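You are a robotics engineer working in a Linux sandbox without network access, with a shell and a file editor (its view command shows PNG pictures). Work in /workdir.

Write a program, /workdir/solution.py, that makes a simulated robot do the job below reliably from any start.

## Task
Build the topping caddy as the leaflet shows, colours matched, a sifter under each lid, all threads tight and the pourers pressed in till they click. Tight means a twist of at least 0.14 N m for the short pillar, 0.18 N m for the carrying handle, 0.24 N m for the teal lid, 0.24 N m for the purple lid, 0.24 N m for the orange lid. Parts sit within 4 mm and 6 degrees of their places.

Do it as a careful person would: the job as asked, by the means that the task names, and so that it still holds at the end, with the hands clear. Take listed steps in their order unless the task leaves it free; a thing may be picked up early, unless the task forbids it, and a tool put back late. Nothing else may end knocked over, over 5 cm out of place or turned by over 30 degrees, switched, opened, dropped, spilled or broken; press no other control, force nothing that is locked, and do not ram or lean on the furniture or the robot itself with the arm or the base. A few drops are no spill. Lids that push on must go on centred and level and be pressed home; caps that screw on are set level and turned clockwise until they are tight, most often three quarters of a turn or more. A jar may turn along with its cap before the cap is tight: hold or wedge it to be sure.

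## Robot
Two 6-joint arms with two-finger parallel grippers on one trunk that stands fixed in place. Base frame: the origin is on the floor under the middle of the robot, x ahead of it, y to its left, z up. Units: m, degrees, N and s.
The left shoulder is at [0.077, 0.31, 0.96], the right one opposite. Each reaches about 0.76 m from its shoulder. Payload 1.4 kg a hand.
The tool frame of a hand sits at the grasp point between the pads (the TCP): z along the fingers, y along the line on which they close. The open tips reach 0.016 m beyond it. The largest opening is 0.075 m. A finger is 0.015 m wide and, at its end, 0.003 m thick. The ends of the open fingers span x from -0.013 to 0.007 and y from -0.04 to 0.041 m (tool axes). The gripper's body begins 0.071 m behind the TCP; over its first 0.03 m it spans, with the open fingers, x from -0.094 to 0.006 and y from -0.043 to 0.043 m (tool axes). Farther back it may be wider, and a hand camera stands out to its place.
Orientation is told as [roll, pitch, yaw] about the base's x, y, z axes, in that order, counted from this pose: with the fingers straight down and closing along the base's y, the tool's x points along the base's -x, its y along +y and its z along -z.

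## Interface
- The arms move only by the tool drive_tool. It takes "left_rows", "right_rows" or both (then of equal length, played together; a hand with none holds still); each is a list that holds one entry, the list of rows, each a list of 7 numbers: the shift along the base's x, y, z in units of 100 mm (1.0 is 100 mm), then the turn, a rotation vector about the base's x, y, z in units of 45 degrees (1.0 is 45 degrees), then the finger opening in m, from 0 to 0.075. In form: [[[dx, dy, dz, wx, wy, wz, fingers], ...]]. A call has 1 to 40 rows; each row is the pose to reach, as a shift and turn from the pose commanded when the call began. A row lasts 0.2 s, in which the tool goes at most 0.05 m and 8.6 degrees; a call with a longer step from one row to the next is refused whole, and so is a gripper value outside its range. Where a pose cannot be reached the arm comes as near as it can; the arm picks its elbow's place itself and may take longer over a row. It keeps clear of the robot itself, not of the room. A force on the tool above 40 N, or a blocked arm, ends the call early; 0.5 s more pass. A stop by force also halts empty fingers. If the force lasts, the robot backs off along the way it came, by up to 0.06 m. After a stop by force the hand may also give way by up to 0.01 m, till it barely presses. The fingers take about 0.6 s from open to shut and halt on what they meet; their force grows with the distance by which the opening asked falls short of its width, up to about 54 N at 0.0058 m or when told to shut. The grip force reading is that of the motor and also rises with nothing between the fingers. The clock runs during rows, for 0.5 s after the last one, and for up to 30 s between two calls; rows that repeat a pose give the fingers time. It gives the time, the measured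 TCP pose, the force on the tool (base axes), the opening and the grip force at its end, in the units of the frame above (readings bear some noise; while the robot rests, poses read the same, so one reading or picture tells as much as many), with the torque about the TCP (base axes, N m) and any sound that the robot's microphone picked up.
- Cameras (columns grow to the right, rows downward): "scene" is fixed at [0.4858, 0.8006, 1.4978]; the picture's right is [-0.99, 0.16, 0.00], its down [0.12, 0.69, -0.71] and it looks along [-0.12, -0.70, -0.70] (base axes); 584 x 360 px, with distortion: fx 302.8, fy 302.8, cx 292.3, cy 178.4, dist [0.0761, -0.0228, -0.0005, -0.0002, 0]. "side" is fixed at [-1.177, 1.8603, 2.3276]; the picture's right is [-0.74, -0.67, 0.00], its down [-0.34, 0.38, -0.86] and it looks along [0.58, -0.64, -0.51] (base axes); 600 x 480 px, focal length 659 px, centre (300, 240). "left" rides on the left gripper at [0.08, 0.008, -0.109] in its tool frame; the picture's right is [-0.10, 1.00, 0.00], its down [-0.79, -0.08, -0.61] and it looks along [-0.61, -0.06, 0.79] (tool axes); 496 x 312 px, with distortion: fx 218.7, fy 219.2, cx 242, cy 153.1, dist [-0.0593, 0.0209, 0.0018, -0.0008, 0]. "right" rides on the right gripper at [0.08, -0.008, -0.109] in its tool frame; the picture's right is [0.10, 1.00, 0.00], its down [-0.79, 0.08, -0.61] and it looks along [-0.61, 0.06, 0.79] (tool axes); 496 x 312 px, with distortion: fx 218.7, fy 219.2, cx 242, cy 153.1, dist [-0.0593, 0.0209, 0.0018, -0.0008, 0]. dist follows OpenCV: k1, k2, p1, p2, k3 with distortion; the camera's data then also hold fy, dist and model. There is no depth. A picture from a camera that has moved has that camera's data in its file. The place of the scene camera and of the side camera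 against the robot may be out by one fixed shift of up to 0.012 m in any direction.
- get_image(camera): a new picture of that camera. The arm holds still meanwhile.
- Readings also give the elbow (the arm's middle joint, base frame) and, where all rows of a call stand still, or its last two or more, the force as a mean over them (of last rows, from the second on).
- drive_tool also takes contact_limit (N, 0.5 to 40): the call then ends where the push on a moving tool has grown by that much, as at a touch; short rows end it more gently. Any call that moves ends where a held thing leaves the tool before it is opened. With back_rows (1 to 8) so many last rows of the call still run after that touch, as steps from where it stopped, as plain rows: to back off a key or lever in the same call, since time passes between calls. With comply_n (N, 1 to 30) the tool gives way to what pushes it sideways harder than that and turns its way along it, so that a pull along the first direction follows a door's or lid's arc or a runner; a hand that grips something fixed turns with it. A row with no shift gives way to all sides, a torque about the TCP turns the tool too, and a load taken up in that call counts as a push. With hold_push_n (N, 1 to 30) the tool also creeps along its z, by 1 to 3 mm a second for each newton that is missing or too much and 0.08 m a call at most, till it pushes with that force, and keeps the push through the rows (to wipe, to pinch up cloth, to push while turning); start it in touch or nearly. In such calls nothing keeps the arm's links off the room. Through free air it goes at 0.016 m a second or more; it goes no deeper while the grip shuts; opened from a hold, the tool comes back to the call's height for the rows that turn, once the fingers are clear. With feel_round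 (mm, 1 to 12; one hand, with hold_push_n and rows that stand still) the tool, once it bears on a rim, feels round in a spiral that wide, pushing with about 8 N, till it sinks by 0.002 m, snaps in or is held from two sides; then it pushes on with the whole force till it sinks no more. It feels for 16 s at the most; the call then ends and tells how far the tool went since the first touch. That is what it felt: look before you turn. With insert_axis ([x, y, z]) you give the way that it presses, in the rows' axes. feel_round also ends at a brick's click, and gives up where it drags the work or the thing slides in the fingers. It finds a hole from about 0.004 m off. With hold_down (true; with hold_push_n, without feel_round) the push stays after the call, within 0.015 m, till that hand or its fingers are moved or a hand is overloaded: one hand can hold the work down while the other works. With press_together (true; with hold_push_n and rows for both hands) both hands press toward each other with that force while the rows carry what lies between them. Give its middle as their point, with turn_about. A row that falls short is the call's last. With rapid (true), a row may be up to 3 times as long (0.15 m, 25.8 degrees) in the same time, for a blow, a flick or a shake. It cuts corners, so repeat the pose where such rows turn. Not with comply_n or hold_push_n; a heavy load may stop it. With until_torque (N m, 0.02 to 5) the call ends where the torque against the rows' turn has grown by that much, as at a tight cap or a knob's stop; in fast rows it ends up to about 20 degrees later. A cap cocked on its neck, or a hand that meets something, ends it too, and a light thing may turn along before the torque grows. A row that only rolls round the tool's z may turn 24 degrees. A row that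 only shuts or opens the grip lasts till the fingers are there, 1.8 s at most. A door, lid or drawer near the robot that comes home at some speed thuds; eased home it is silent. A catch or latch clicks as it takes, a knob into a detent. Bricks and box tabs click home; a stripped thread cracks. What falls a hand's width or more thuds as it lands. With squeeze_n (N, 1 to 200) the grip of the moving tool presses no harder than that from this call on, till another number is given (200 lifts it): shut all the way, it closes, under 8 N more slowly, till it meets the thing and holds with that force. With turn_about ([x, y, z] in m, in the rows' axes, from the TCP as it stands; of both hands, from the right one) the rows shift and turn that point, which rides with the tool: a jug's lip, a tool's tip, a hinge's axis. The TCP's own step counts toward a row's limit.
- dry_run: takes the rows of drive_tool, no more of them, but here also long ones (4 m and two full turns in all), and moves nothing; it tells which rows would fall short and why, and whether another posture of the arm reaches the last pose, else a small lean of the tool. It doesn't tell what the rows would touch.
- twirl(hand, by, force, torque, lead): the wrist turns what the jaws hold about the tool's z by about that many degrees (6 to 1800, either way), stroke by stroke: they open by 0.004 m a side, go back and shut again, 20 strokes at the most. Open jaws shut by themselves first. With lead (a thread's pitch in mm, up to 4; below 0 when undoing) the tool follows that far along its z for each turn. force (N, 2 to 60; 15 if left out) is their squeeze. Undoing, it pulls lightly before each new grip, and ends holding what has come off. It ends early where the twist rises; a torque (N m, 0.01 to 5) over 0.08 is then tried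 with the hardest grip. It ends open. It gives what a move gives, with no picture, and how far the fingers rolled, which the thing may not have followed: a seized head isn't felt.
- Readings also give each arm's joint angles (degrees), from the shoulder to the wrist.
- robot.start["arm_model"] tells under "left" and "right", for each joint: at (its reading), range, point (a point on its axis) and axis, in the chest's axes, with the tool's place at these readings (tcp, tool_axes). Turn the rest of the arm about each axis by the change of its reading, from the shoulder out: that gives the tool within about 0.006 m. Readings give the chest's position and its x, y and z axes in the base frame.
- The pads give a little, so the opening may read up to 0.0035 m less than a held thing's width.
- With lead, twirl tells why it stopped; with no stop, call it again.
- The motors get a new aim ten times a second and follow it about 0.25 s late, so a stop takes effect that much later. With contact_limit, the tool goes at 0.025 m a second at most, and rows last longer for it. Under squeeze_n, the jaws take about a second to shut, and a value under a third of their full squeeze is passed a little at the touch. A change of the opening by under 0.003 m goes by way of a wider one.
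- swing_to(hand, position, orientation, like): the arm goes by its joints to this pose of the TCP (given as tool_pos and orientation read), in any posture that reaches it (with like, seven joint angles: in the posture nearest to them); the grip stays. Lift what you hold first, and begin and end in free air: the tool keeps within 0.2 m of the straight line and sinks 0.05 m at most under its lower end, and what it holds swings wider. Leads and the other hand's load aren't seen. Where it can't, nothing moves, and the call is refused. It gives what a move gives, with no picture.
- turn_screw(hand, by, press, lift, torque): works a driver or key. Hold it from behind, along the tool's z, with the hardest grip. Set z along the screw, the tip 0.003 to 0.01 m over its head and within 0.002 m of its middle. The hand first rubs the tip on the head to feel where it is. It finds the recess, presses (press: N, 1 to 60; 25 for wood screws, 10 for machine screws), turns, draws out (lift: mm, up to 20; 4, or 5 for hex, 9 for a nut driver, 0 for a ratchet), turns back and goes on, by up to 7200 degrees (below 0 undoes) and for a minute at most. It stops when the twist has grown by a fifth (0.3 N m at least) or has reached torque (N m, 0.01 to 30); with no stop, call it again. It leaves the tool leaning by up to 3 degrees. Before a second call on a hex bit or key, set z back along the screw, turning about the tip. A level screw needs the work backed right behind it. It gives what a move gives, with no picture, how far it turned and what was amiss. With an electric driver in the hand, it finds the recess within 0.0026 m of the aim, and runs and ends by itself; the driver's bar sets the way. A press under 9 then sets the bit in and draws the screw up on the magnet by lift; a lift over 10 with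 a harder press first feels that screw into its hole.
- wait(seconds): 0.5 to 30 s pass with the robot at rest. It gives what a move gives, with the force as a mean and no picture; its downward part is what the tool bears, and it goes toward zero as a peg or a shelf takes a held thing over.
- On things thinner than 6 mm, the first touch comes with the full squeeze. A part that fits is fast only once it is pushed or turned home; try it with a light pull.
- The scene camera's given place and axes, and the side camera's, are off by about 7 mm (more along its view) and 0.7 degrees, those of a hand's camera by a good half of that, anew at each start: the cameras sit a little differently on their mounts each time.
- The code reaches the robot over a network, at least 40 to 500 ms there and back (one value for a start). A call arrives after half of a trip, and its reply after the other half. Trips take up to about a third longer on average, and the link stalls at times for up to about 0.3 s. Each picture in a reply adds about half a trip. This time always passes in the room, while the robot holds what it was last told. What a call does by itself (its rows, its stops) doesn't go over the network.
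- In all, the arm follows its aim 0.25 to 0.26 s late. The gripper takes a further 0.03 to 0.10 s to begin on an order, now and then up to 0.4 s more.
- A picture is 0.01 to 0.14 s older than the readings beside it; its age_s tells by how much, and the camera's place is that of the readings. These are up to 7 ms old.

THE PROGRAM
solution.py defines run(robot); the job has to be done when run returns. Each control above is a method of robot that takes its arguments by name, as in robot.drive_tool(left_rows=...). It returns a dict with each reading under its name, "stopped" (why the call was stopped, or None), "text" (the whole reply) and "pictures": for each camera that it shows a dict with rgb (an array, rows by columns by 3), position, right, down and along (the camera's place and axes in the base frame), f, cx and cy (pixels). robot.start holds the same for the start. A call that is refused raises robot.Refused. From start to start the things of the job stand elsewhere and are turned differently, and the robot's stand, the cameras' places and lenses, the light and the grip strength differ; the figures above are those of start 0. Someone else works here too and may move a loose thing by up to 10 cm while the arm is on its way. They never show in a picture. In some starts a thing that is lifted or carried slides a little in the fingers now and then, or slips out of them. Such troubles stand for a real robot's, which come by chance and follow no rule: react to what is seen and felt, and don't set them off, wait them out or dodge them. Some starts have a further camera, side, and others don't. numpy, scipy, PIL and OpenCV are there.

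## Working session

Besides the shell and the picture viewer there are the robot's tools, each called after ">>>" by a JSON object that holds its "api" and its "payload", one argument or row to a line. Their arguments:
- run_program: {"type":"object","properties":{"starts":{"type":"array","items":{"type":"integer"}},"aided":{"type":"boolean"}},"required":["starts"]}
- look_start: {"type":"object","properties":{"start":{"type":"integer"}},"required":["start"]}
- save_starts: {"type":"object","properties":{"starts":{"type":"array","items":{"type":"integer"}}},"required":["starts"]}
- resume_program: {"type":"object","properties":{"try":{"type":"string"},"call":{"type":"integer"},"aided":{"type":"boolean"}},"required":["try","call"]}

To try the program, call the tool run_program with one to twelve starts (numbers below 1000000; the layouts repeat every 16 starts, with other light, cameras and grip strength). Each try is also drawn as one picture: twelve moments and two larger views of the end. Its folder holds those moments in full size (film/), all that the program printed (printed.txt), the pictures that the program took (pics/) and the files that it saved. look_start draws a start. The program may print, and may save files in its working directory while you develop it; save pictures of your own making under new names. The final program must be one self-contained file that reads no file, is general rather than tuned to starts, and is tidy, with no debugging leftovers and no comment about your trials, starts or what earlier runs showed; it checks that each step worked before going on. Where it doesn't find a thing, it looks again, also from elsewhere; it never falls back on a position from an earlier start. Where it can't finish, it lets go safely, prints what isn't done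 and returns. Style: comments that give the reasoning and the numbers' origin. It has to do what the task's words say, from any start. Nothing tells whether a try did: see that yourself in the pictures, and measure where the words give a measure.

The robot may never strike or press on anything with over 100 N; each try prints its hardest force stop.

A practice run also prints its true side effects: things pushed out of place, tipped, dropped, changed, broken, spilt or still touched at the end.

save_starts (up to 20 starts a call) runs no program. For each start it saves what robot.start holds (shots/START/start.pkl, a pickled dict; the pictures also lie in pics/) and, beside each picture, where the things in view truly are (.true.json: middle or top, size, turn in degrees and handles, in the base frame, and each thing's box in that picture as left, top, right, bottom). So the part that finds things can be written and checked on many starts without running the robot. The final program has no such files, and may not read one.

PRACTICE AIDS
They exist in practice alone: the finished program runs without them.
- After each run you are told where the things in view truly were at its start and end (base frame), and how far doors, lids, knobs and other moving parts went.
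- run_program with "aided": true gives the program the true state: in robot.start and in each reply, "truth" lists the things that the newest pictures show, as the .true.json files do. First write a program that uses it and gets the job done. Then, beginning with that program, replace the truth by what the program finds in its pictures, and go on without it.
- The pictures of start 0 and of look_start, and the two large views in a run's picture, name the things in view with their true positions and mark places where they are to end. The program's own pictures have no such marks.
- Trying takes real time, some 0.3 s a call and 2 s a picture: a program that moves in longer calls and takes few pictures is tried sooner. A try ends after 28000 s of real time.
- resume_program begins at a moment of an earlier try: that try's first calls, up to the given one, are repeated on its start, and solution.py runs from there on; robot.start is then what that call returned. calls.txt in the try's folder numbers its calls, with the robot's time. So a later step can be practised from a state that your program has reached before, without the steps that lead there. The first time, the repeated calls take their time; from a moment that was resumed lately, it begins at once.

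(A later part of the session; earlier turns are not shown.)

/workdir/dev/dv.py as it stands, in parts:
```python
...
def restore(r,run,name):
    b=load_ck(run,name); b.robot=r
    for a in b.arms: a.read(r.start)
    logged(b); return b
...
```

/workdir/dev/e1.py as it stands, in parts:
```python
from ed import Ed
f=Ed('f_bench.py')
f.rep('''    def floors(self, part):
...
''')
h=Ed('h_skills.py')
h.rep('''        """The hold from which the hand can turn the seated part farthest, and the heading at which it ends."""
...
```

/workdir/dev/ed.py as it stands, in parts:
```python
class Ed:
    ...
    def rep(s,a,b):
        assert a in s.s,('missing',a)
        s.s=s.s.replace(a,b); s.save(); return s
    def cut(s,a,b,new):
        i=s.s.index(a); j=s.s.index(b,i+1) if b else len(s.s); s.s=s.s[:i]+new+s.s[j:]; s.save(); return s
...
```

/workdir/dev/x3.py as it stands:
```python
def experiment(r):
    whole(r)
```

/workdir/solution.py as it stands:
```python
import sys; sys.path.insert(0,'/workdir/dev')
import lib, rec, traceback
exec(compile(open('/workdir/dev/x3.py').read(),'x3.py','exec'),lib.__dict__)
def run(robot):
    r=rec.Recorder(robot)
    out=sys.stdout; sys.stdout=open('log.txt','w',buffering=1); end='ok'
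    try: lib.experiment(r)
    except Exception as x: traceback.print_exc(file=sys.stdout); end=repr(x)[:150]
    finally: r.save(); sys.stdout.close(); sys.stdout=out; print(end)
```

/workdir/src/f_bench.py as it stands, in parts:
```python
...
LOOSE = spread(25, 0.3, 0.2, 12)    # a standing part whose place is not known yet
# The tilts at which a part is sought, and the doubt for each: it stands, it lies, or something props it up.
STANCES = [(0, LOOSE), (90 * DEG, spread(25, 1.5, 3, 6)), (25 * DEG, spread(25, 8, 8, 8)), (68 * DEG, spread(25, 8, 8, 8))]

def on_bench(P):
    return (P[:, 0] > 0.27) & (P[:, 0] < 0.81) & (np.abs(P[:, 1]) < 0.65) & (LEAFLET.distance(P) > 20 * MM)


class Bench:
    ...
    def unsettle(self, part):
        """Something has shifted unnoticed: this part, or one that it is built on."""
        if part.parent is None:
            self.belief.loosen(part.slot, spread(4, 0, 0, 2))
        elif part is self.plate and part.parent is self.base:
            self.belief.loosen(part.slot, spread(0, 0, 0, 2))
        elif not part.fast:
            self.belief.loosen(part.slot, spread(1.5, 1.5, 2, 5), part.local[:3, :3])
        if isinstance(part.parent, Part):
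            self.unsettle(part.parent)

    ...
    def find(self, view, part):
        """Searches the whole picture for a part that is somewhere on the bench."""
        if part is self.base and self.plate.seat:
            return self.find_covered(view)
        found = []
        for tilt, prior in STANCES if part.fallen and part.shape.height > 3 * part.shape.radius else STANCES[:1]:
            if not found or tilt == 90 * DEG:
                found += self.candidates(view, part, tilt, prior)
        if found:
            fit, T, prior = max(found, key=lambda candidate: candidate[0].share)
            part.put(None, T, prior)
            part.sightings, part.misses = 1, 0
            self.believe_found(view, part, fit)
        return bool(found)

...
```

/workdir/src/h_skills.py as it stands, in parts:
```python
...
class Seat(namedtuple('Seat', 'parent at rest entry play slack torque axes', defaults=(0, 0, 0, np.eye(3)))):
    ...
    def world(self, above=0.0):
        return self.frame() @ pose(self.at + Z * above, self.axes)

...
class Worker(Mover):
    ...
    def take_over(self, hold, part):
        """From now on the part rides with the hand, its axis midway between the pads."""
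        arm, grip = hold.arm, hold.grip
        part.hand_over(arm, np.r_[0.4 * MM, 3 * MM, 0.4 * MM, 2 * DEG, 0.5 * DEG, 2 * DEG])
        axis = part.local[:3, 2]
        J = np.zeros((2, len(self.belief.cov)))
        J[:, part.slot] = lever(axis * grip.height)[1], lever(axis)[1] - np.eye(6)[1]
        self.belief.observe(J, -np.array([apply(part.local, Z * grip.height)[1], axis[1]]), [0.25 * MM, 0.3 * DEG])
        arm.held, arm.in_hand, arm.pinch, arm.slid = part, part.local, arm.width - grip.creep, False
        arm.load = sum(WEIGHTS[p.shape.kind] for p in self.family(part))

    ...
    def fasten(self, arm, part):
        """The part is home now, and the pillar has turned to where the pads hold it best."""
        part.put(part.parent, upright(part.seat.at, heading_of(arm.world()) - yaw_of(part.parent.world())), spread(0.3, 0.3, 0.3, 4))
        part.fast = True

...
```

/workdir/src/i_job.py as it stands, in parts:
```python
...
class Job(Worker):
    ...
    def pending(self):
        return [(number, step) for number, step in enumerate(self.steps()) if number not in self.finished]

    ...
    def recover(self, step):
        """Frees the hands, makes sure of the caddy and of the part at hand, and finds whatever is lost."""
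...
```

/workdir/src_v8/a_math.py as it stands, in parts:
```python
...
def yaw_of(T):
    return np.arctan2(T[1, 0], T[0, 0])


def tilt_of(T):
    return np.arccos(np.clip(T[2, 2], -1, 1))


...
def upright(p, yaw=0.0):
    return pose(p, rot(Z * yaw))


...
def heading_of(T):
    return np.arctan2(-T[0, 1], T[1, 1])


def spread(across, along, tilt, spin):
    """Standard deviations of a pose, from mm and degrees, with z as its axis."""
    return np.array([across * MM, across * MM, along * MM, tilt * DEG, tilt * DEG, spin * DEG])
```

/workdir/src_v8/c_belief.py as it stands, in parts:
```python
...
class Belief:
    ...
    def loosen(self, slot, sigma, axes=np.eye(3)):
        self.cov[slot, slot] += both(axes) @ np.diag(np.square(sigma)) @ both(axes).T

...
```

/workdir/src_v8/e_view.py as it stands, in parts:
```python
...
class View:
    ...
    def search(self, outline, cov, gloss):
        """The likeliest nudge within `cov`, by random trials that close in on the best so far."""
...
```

```bash
cd /workdir; for f in runs/0[34]*/log.txt; do awk -v f=$f '/plan base/{c=1} c&&/see . base/{c++; if(c==3){print f,$0; c=0}}' $f; done | sed 's/runs.//; s/.log.txt//' | awk '{print $1,$6,$8,$(NF-1),$NF}' | column -c 200; grep -B1 -A12 "plan base" runs/045_start107/log.txt | cut -c1-140 | head -60
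```

```text
## checkpoint done1 call 111 t=319.0
[111] plan base right h 43 lean 30 head 40 tilt 0
[114]    see r base 507/515 s 1.2 [-0.7 -0.1  0.6  0.  -0.  -0. ]
[119]    STOPPED stopped in row 7 (right hand): the held thing left the tool; the commanded pose is now the measured one
the base slipped out of the fingers; trying again
[119] TROUBLE the base slipped out of the fingers
## checkpoint trouble119 call 119 t=341.2
[125]    guess base 455/477 tilt 0 [0.492 0.071 0.757]
[127]    see l base 378/402 s 1.3 [ 0.5 -0.1  1.4 -0.   0.   0.1]
[130] plan base right h 43 lean 45 head 41 tilt 0
[132]    see r base 443/443 s 0.9 [-0.2 -0.2  0.4  0.  -0.   0.1]
[138]    see r pillar 60/64 s 0.8 [ 0.4  0.3  0.8 -0.4  0.5  0.2]
[138]    see r base 403/449 s 0.8 [ 0.  -0.   0.2  0.3 -0.4 -0.2]
[143]    lowered base 1.5 [1.1 1.5 1.5] err [2 9 2]t0 F [-2.5, -0.9, -3.3]
[147]    see r base 383/388 s 0.9 [-0.9 -0.4  0.5 -0.   0.   0.1]
[147] score plate 0.85
[147] plan plate left h 17 lean 45 head -42 tilt 0
[150]    see l plate 357/385 s 1.2 [ 0.4  1.  -0.2  0.   0.  -0.1]
[156]    see l base 88/89 s 1.7 [-0.5 -0.5  1.3 -0.   0.  -0.1]
[156]    see l plate 335/356 s 0.9 [ 0.1  0.3 -0.4 -0.2 -0.1  0. ]
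    doubt 0.53 at 109
[162]    BLOCKED plate 15.9 [ 0.4  1.  15.9] err [ 1 -1 0]t0 F [-1.1, 2.8, 3.7]bash: column: command not found
```

```bash
cd /workdir; python3 - <<'E'
import re,glob
out=[]
for f in sorted(glob.glob('runs/0[34]*/log.txt')):
    c=0
    for l in open(f):
        if 'plan base' in l: c=1
        elif c and re.search(r'see . base',l):
            c+=1
            if c==3:
                v=[float(x) for x in l[l.rindex('[')+1:l.rindex(']')].split()]; out.append((v[5],float(re.search(r' s (\S+)',l)[1]),f[5:16])); c=0
print(len(out)); print(sorted(out,key=lambda x:-abs(x[0]))[:14])
m=[re.search(r'meeting (\S+) \[(.*)\]',l) for f in glob.glob('runs/045*/log.txt') for l in open(f) if 'meeting' in l]
print([(x[1],x[2]) for x in m])
E
```

```text
60
[(-14.5, 7.4, '036_start45'), (-12.4, 6.6, '045_start10'), (-10.4, 7.4, '035_start37'), (-2.1, 1.8, '045_start97'), (-1.6, 1.5, '036_start50'), (-1.6, 1.5, '037_start60'), (-1.5, 2.1, '037_start56'), (-1.5, 1.1, '038_start67'), (-1.3, 0.8, '045_start10'), (-1.2, 1.9, '036_start48'), (-1.2, 2.1, '036_start49'), (-1.0, 1.2, '036_start41'), (-1.0, 1.5, '036_start43'), (-1.0, 0.8, '037_start61')]
[('1.00', ' 0.359 -0.008  0.99 '), ('1.00', ' 0.341 -0.084  0.96 '), ('0.64', '0.378 0.068 0.96 '), ('1.00', '0.38  0.051 0.99 '), ('0.97', ' 0.362 -0.025  0.96 '), ('1.00', '0.36  0.04  0.915'), ('1.00', ' 0.37  -0.004  0.99 '), ('1.00', ' 0.347 -0.079  0.96 '), ('0.99', '0.394 0.071 0.96 '), ('1.00', ' 0.369 -0.001  0.99 '), ('1.00', ' 0.356 -0.078  0.96 '), ('0.82', '0.382 0.076 0.96 '), ('1.00', '0.37  0.021 0.99 '), ('1.00', ' 0.353 -0.055  0.96 '), ('1.00', '0.33 0.04 0.96'), ('1.00', ' 0.38  -0.017  0.99 '), ('1.00', ' 0.362 -0.093  0.96 '), ('0.84', '0.399 0.06  0.96 '), ('1.00', '0.369 0.02  0.99 '), ('1.00', ' 0.356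 -0.057  0.96 '), ('0.86', '0.381 0.096 0.96 '), ('1.00', '0.372 0.004 0.99 '), ('1.00', ' 0.354 -0.072  0.96 '), ('1.00', '0.33  0.    0.945'), ('1.00', ' 0.36  -0.009  0.99 '), ('1.00', ' 0.342 -0.085  0.96 '), ('0.57', '0.377 0.067 0.96 '), ('1.00', ' 0.393 -0.021  0.99 '), ('1.00', ' 0.365 -0.094  0.93 '), ('1.00', '0.33  0.08  0.945'), ('1.00', '0.379 0.028 0.99 '), ('1.00', ' 0.366 -0.048  0.96 '), ('0.84', '0.392 0.105 0.96 ')]
```

```bash
cd /workdir/dev; cat > e2.py <<'E'
from ed import Ed
f=Ed('f_bench.py')
f.cut('''# The tilts at which a part is sought''','''def on_bench''','''PROPPED = spread(25, 8, 8, 8)       # and one that may rest on something else


def stances(part):
    """The tilts at which a part is sought, and the doubt for each. A tall one that has fallen may lie or lean;
    a wide one may have an edge on something."""
    if part.fallen and part.shape.height > 3 * part.shape.radius:
        return [(0, LOOSE), (90 * DEG, spread(25, 1.5, 3, 6)), (25 * DEG, PROPPED), (68 * DEG, PROPPED)]
    return [(0, PROPPED if part.fallen and part.shape in (BASE, PLATE) else LOOSE)]


''')
f.rep('for tilt, prior in STANCES if part.fallen and part.shape.height > 3 * part.shape.radius else STANCES[:1]:','for tilt, prior in stances(part):')
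f.rep('''            self.belief.loosen(part.slot, spread(4, 0, 0, 2))
''','''            self.belief.loosen(part.slot, spread(4, 4, 3, 2) if part.fallen else spread(4, 0, 0, 2))
''')
f.rep('        elif not part.fast:\n','        elif not part.fast or part.parent in self.arms:\n')
h=Ed('h_skills.py')
h.rep('''        axis = part.local[:3, 2]
        J = np.zeros((2''','''        if part is self.base:       # the pads turn its pillar to the nearest flats
            self.belief.loosen(part.slot, spread(0, 0, 0, 6), part.local[:3, :3])
        axis = part.local[:3, 2]
        J = np.zeros((2''')
h.rep('''        """The part is home now, and the pillar has turned to where the pads hold it best."""
        part.put(part.parent, upright(part.seat.at, heading_of(arm.world()) - yaw_of(part.parent.world())), spread(0.3, 0.3, 0.3, 4))
''','''        """The part is home now. The pillar's flats face the pads, unless these have slipped round at the stop."""
        yaw = heading_of(arm.world()) - yaw_of(part.parent.world())
        part.put(part.parent, upright(part.seat.at, yaw), spread(0.3, 0.3, 0.3, 8))
''')
E
PYTHONPATH=. python3 e2.py; cat > x8.py <<'E'
# practice only: recovery of a base that has an edge on a lid
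def experiment(r):
    b=restore(r,'045_start103','trouble140')
    n,step=b.pending()[0]
    b.recover(step); print('recovered',b.base.known,tilt_of(b.base.world())/DEG,err(b,b.base))
    while n not in b.finished: b.do(*b.pending()[0]); print('done',tr(b,step.part),tr(b,b.base))
E
python3 mk.py x8.py; grep -E "\] +(stroke|twist|see . pillar|DONE pillar)|twist" ../runs/045_start103/log.txt | head -24 | tail -12 | cut -c1-140
```

```text
[97]    stroke -94 0.01 [0.7, -0.8, 2.8]  [542  67 793] -94.0 0 [542  67 757] -106.0 0
[102]    stroke -93 0.06 [-2.5, 0.3, 0.7]  [542  67 793] 133.0 0 [542  67 757] -106.0 0
[107]    stroke -83 -0.17 [1.2, -0.3, 0.3] STOP [542  67 793] 8.0 0 [542  67 757] -106.0 0
     twist 0.2 -87.3 [542  67 793] 5.0 0 [542  67 757] -106.0 0 
     twist 0.23 -91.8 [542  67 793] 0.0 0 [542  67 757] -106.0 0 
     twist 0.26 -96.3 [542  67 793] -4.0 0 [542  67 757] -106.0 0 
[115]    stroke 42 0.22 [-4.2, 4.1, -0.7] STOP [542  67 793] -5.0 0 [542  67 757] -107.0 0
     twist 0.83 39.4 [542  67 793] -5.0 0 [542  67 757] -108.0 0 
[120]    see l pillar 57/66 s 2.2 [ 3.6  3.1 -4.5  0.7  0.7  5.8]
[120] DONE pillar [-0.2 -0.2 -0. ] t0.1 [542  67 793] -5.0 0 [542  67 757] -108.0 0 [542  67 757] -108.0 0 wall 286 cpu 11
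[131]    see r pillar 45/48 s 1.3 [ 2.7  4.  -0.9  0.5 -0.1  0.3]
[132]    see r pillar 46/49 s 0.7 [ 1.   1.3 -1.1  2.3 -1.6  0. ]
```

>>> {"api": "resume_program", "payload": {
  "try": "045_start103",
  "call": 140,
  "aided": true
}}

```text
start 103: the program ran to its end; ended at 420 s after 54 calls; force stops 0; side effects: none; picture: runs/046_start103/film.png
truly, at the start (base frame, m): caddy base middle [0.544, 0.068, 0.757], turned -107.0 degrees; guard plate middle [0.624, 0.365, 0.751], turned -88.0 degrees; green cruet middle [0.617, -0.211, 0.807], turned -108.0 degrees; red cruet middle [0.632, -0.334, 0.807], turned -95.0 degrees; yellow cruet middle [0.647, -0.129, 0.807], turned -108.0 degrees; teal shaker middle [0.458, 0.353, 0.784], turned -95.0 degrees; sifter insert middle [0.349, 0.22, 0.749], turned -73.0 degrees; purple shaker middle [0.463, 0.426, 0.784], turned -75.0 degrees; sifter insert middle [0.345, 0.304, 0.749], turned -67.0 degrees; orange shaker middle [0.438, 0.278, 0.784], turned -52.0 degrees; sifter insert middle [0.37, 0.443, 0.749], turned -28.0 degrees; short pillar middle [0.366, -0.156, 0.768], turned -59.0 degrees; carrying handle middle [0.535, -0.32, 0.813], turned -90.0 degrees; green pourer middle [0.535, -0.26, 0.776], turned -90.0 degrees; red pourer middle [0.535, -0.14, 0.776], turned -90.0 degrees; yellow pourer middle [0.535, -0.2, 0.776], turned -90.0 degrees
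truly, at the end (base frame, m): caddy base middle [0.425, 0.003, 0.757], turned -99.0 degrees; guard plate middle [0.426, 0.002, 0.801], turned -99.0 degrees; green cruet middle [0.617, -0.211, 0.807], turned -108.0 degrees; red cruet middle [0.632, -0.334, 0.807], turned -95.0 degrees; yellow cruet middle [0.647, -0.129, 0.807], turned -108.0 degrees; teal shaker middle [0.458, 0.353, 0.784], turned -95.0 degrees; sifter insert middle [0.349, 0.22, 0.749], turned -73.0 degrees; purple shaker middle [0.463, 0.426, 0.784], turned -75.0 degrees; sifter insert middle [0.345, 0.304, 0.749], turned -67.0 degrees; orange shaker middle [0.438, 0.278, 0.784], turned -52.0 degrees; sifter insert middle [0.37, 0.443, 0.749], turned -28.0 degrees; short pillar middle [0.425, 0.003, 0.793], turned 4.0 degrees; carrying handle middle [0.535, -0.32, 0.813], turned -90.0 degrees; green pourer middle [0.535, -0.26, 0.776], turned -90.0 degrees; red pourer middle [0.535, -0.14, 0.776], turned -90.0 degrees; yellow pourer middle [0.535, -0.2, 0.776], turned -90.0 degrees
ok
```

```bash
cd /workdir/dev; cat build.py; python3 build.py; cd ..; wc solution.py; awk '{n=length($0); if(n>120)a++; if(n>130)b++; if(n>140)c++} END{print a,b,c}' solution.py; python3 -m pyflakes solution.py 2>&1 | head; python3 -m pycodestyle --max-line-length=130 solution.py 2>&1 | head -3; awk 'length($0)>128{print FILENAME":"FNR": "$0}' src/*.py | grep -v "# DEV" | sed 's/src.//' 
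```

```text
# writes the self-contained /workdir/solution.py (or the path given) from src, without the DEV lines
import glob,re,sys
text=''.join(open(f).read() for f in sorted(glob.glob('/workdir/src/*.py')))
text=''.join(l for l in text.splitlines(True) if not l.rstrip().endswith('# DEV'))
text=re.sub(r'\n{4,}','\n\n\n',text).rstrip()+'\n'
text=re.sub(r'\n{3}(?= )','\n\n',text)
compile(text,'solution.py','exec')
open(sys.argv[1] if len(sys.argv)>1 else '/workdir/solution.py','w').write(text)
print(len(text.splitlines()),'lines')
2541 lines
  2541  17707 134870 solution.py
66 22 5
python3.13: No module named pyflakes
python3.13: No module named pycodestyle
b_shapes.py:252:     Lathe((0, 0, 'steel'), (12, 0, 'steel'), (12, 14), (10.3, 14, 'wood'), (8.7, 95, 'wood'), (15.7, 108.5, 'wood'), (15.7, 126, 'wood'),
b_shapes.py:256:     Lathe((0, 0, 'dull'), (17.5, 0, 'dull'), (17.5, 8, 'steel'), (21, 8, 'steel'), (21, 16.7, 'steel'), (20, 18, 'steel'), (0, 18)),
e_view.py:157:         agree = [1 - np.abs(wanted - sample(self.likeness(material), at[None])[0]) for at, (_, material, wanted) in zip(uv, shape.probes)]
e_view.py:182:         steps = np.abs(np.diff(sample(self.rgb, uv), axis=1)).sum(2) * (shown[:, 1:] & shown[:, :-1] & shown[:, :0:-1] & shown[:, -2::-1])
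f_bench.py:103:         return view.fit(part.shape.edges, part.shape.size, part.world(), self.covariance(part, view.camera), view.before(part), gloss)
f_bench.py:185:                    lambda P: (gaps(P, [deck]) <= 0) & (gaps(P, set(self.family(self.base)) - {self.base, deck}) > part.shape.radius / 2))
f_bench.py:191:         twins = [view.screens[p][0] for p in self.things() if propped and p.shape.material == shape.material and p.parent is None]
f_bench.py:290:             if seen.get(shaker) and shape.kind == 'shaker' and tilt_of(T) > LYING and not shaker.parent and view.reversed(shape, T, view.before(shaker)):
g_motion.py:102:         stops = [shifted(T, rot(Z * arm.bearing(T[:3, 3])) @ way) for T in arm.chain(np.vstack([ends, ends.mean(0)]))[0] for way in DETOURS]
g_motion.py:237:             costs.append(((d - far) / 0.05) ** 2 + (wrap(turn - heading, np.pi) / 0.35) ** 2 + ((np.pi / 2 - lean - angle - elevation) / 0.2) ** 2
h_skills.py:122:             lost = {arm: [p.middle()[:2] for p in missing() if p.sightings and self.nearer_arm(p.middle()) is arm] for arm in self.arms}
h_skills.py:123:             for arm, places, far in [(arm, lost[arm], 0.33) for arm in self.arms] + [(arm, STATIONS[arm.side], 0.28) for arm in self.arms]:
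h_skills.py:153:         poses = np.array([[hold_on(Hold(arm, grip, lean, heading), T) for heading in arm.bearing(T[:3, 3]) + TURNS] for lean in leans])
h_skills.py:161:             score[fit] = np.minimum(score[fit], self.comfort(arm, paths, opening(grip), self.family(part) + [self.other(arm)], support))
h_skills.py:385:         part.put(seat.parent, upright(seat.at + Z * seat.rest / 2, yaw), spread(across, 0.3 + seat.rest / MM / 4, 0.4, 15 if seat.torque else 2))
h_skills.py:410:         i, k = np.unravel_index(np.argmax(runs - 0.5 * np.abs(LEANS - lean)[:, None] - 0.05 * np.abs(TURNS - runs / 2)), runs.shape)
h_skills.py:506:         self.belief.replace(part.slot, np.eye(len(self.belief.cov))[part.slot] * np.c_[[1, 1, 0, 0, 0, 1]], spread(0, 0.3, 0.2, 0))
i_job.py:86:         places = np.array([now, *(WORK_PLACE + np.array(list(product(range(-3, 9), range(-4, 11), range(-5, 10)))) * [10 * MM, 10 * MM, 4 * DEG])])
i_job.py:91:         cost = (((places - WORK_PLACE) / [25 * MM, 35 * MM, 12 * DEG]) ** 2).sum(1) + (np.maximum(22 * MM - np.array(gaps), 0) / (9 * MM)) ** 2
i_job.py:168:         options = [Meeting(np.r_[place, TABLE + z], -helper.sign * heading * DEG, facing) for place, z, heading, facing in product(
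i_job.py:172:         score = self.comfort(helper, np.array([[T, shifted(T, -STANDOFF * T[:3, 2])] for T in low]), opening(FOOT_GRIP), ignore, None)
i_job.py:193:         top = Hold(arm, whole.grip._replace(height=whole.grip.height - lid.seat.at[2]), whole.lean, meeting.heading + meeting.facing)
i_job.py:236:                 self.glance(self.nearer_arm(part.middle()), part.middle(), 0.2 + part.shape.size / 2, turn * DEG, ignore=self.family(part))
```

```bash
cd /workdir; cp src/*.py src_v8/; awk 'length($0)>120 && length($0)<=128 {print FILENAME":"FNR": "$0}' src/*.py | grep -v "# DEV" | sed 's/src.//'; sed -n 1,200p dev/mock.py | tail -30
```

```text
b_shapes.py:146:         self.ring = np.repeat(centres, 4, 0) * MM, 20 * (np.cos(a) * Y - np.sin(a) * X), np.cos(a) * X + np.sin(a) * Y + 9 * Z
b_shapes.py:153:     grid = np.stack(np.meshgrid(*[np.linspace(a, b, int((b - a) / fine) + 2) for a, b in zip(low, high)]), -1).reshape(-1, 3)
b_shapes.py:246:     + [(np.array([x, y, 4]) * MM, 'black', 1) for x, y in ((-39, 60), (39, 60), (-39, -60), (39, -60), (-100, 0), (100, 0))])
b_shapes.py:254: SIFTER_DOTS = np.array([(0, 0, 18)] + [(9.5 * np.cos(a * DEG), 9.5 * np.sin(a * DEG), 18) for a in (0, 60, 120, 180, 300)])
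b_shapes.py:268:         Lathe((0, 0, 'dull'), (8, 0, 'dull'), (8, 14, c), (12.6, 14, c), (12.6, 27, c), (7, 27), (4.5, 33, 'steel'), (2.7, 59),
b_shapes.py:280:         Lathe((0, 0, c), (21.6, 0, c), (22.6, 1, c), (22.8, 42), (23, 66, c), (23, 80, c), (25.7, 80, c), (25.9, 101, c),
e_view.py:134:         keep = near & (rays[:, 2] < -0.3) & (sample(like if shape is SIFTER else cv2.blur(like, (5, 5)), uv[None])[0] > 0.4)
e_view.py:178:         a, z = np.meshgrid(facing + np.linspace(-45, 45, 13) * DEG, np.linspace(0.04, 0.96, 61) * shape.height, indexing='ij')
e_view.py:229:             step[dots], like[dots] = 0.3 + dark - dark.min(1, keepdims=True), sample(self.likeness('hole'), at[dots, 5:-5])
f_bench.py:150:         elif part.fallen and part.parent is self.base and part.shape.kind.endswith(('cruet', 'shaker')) and fit.share < 0.9:
f_bench.py:175:             others = [p for p in self.things() if p.parent is None and p is not but and (not tilt or p.shape.height > 40 * MM)]
f_bench.py:193:             for guess in view.guesses(shape, tilt, floor, lambda P: free(P) & ~hidden(twins, eye, 2 * P - eye), screens):
f_bench.py:199:                 cov -= cov @ H.T @ np.linalg.solve(H @ cov @ H.T + (0.002 + shape.radius / 25) ** 2 * np.eye(3), H @ cov)
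f_bench.py:205:                     if fit.share > shape.sure + 0.1 * propped and fit.matched > max(20, 0 if shape is SIFTER else 0.4 * whole):
f_bench.py:277:             if part in chief or view.pixels(part.middle())[1] and length(part.middle() - view.camera.world()[:3, 3]) < 0.5:
g_motion.py:55:         groups = [apply(place, solid.skin) for solid, place in hand_solids(arm.side, arm.aim if width is None else width)]
g_motion.py:76:             near = np.linalg.norm((T[:, :3, :3] @ middle + T[:, :3, 3])[:, None] - centres, axis=2) - sizes - reach < FAR
g_motion.py:137:         reply = self.send(arm, arm.commands(np.asarray(postures), np.zeros(6) if wrench is None else wrench), widths, **options)
g_motion.py:236:             options.append(shifted(T, -T[:3, :3] @ (arm.mount[:3, 3] + d * np.array([-np.sin(angle), 0, np.cos(angle)]))))
g_motion.py:242:         screens = [s for owner, group in self.screens(arm).items() if owner is not arm and owner not in ignore for s in group]
h_skills.py:15: SHALLOW = 10 * MM       # the depth for a lying part: so near their ends, the fingers can be rolled and stay off the bench
h_skills.py:30: # Where a part that stays on a rim is tried next, in units of its seat's play. These leave no gap for the hole to hide in.
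h_skills.py:35:             'right': [(0.50, 0.06), (0.39, -0.10), (0.38, -0.22), (0.39, -0.33), (0.55, -0.26), (0.67, -0.12), (0.67, -0.28)]}
h_skills.py:68:         gaps = [shape.distance(apply(hold_pose(Hold(None, grip, lean, 0), np.zeros(3)), body)).min() for lean in SIDE_LEANS]
h_skills.py:137:                 if not self.glance(arm, part.middle(), 0.2 + part.shape.size / 2, turn + 15 * DEG, ignore=[part]).get(part):
h_skills.py:160:             paths = np.array([[S, shifted(S, Z * rise), backed_off(S, STANDOFF / 2), backed_off(S)] for S in poses[fit]])
h_skills.py:170:         """The best holds, for taking a part and for setting it on its seat, and their score. Both have the same lean."""
h_skills.py:265:         """The tool pose that puts the held part so high above a seat, turned about its axis to suit the hold's heading."""
h_skills.py:310:         """Lets the part down in short steps, so that it never bears hard on anything. Gives the height at which it stays."""
h_skills.py:319:         """Pushes lightly that way while the hand spirals 3 mm out from T and back, so that a part on a rim finds its hole."""
h_skills.py:331:                     self.belief.observe(part.relative_jacobian(seat.parent)[:2], (seat.world(height) - part.world())[:2, 3],
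h_skills.py:363:         """Carries the held part to its seat and lets it down there. If it stays on a rim, it is lifted and aimed anew."""
h_skills.py:399:         """Turns the hand about the upright through the point `axis`, at `speed` (rad/s), after `lead_in` rows at rest."""
h_skills.py:426:         """Takes a new hold on a seated part. Where the straight way there is tight or tilts the fingers, it goes round."""
h_skills.py:430:         comfort = self.comfort(arm, way[:, None], opening(hold.grip), self.family(part) + [self.other(arm)], part.parent)
h_skills.py:523:         gaps = np.min([p.gaps(places + k * half) for p in self.things() if p.bottom() is not part for k in (-1, 0, 1)], 0)
h_skills.py:532:         """Moves a part to a free spot, if from there it can be taken to its seat clearly better than with that score."""
h_skills.py:564:             # A part that has slid may topple, so it is not taken back among the others, nor to a narrow hole in the rack.
i_job.py:151:                 self.wind(arm, lid.world()[:3, 3], wrap(end - begun), 35 * DEG, np.r_[LID_PUSH @ [ahead, -Z], 0, 0, 0], 2)
i_job.py:173:         high = [[hold_pose(hold._replace(heading=m.heading + m.facing - a), m.foot) for a in (0, LAST_STROKE)] for m in options]
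i_job.py:177:                 gaps = p.shape.distance(apply(inverse(p.world()), np.array([m.foot for m in options]))) - shaker.shape.radius
i_job.py:179:         costs = [m.foot[2] - TABLE + 0.45 * (length((m.foot - pocket)[:2]) > 0) + 0.2 * abs(m.facing - np.pi - LAST_STROKE / 2)
i_job.py:253:         """Brings a part to its seat and fastens it, or does what is left of that. Gives the hold that is still on it."""
        return {p:v for p in self.parts}
    def sink(self,hold,part,seat):
        if not seat.parent: seat=seat._replace(rest=3*MM)
        elif random.random()<self.pfail*3: seat=seat._replace(rest=seat.entry+3*MM)
        return super().sink(hold,part,seat)
    def drive(self,arm,postures,widths=None,wrench=None,**o):
        load,arm.load=arm.load,0
        try: return super().drive(arm,postures,widths,None if wrench is None else np.zeros(6),**o)
        finally: arm.load=load*bool(arm.held)
    def check_grips(self):
        super().check_grips()
        for a in self.arms:
            if a.held and random.random()<self.pfail/15: a.on=a.width=0 if random.random()<.5 else a.width-.005
        super().check_grips()
    def lower(self,*a): return super().lower(*a) and random.random()>self.pfail*3
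    def route(self,arm,goal,ignore,margin):
        w=super().route(arm,goal,ignore,margin)
        if not w and margin<MARGIN: print('NOWAY',arm.side,self.clearance(arm,np.array([arm.posture(),goal])),arm.world()[:3,3],[f.name for f in traceback.extract_stack()[-7:-1]])
        return w
    def note(self,what,*a):
        if what=='done' and a[0].seat: print(len(self.finished),a[0].part.name,self.calls,end='; ',flush=True)
        if what=='score' and a[1]<.45: print('<%.2f>'%a[1],end='')
        if what=='round': print('R%.0f,%.2f,%.2f,%.2f'%(a[2],a[3][0],a[3].min(),a[3][-1]),end=' ')
        if what=='plan' and a[0] is self.base: print('BASE%d'%(a[1].grip.height/MM),end=' ')
for n in map(int,sys.argv[2:]):
    random.seed(n); b=setup(n); b.__class__=Mock; b.pfail=float(sys.argv[1]); b.robot.Refused=Refused; b.belief.cov*=0.01
    t=time.time()
    try: whole(None,b)
    except Exception: traceback.print_exc()
    print('%.0fs'%(time.time()-t))
```

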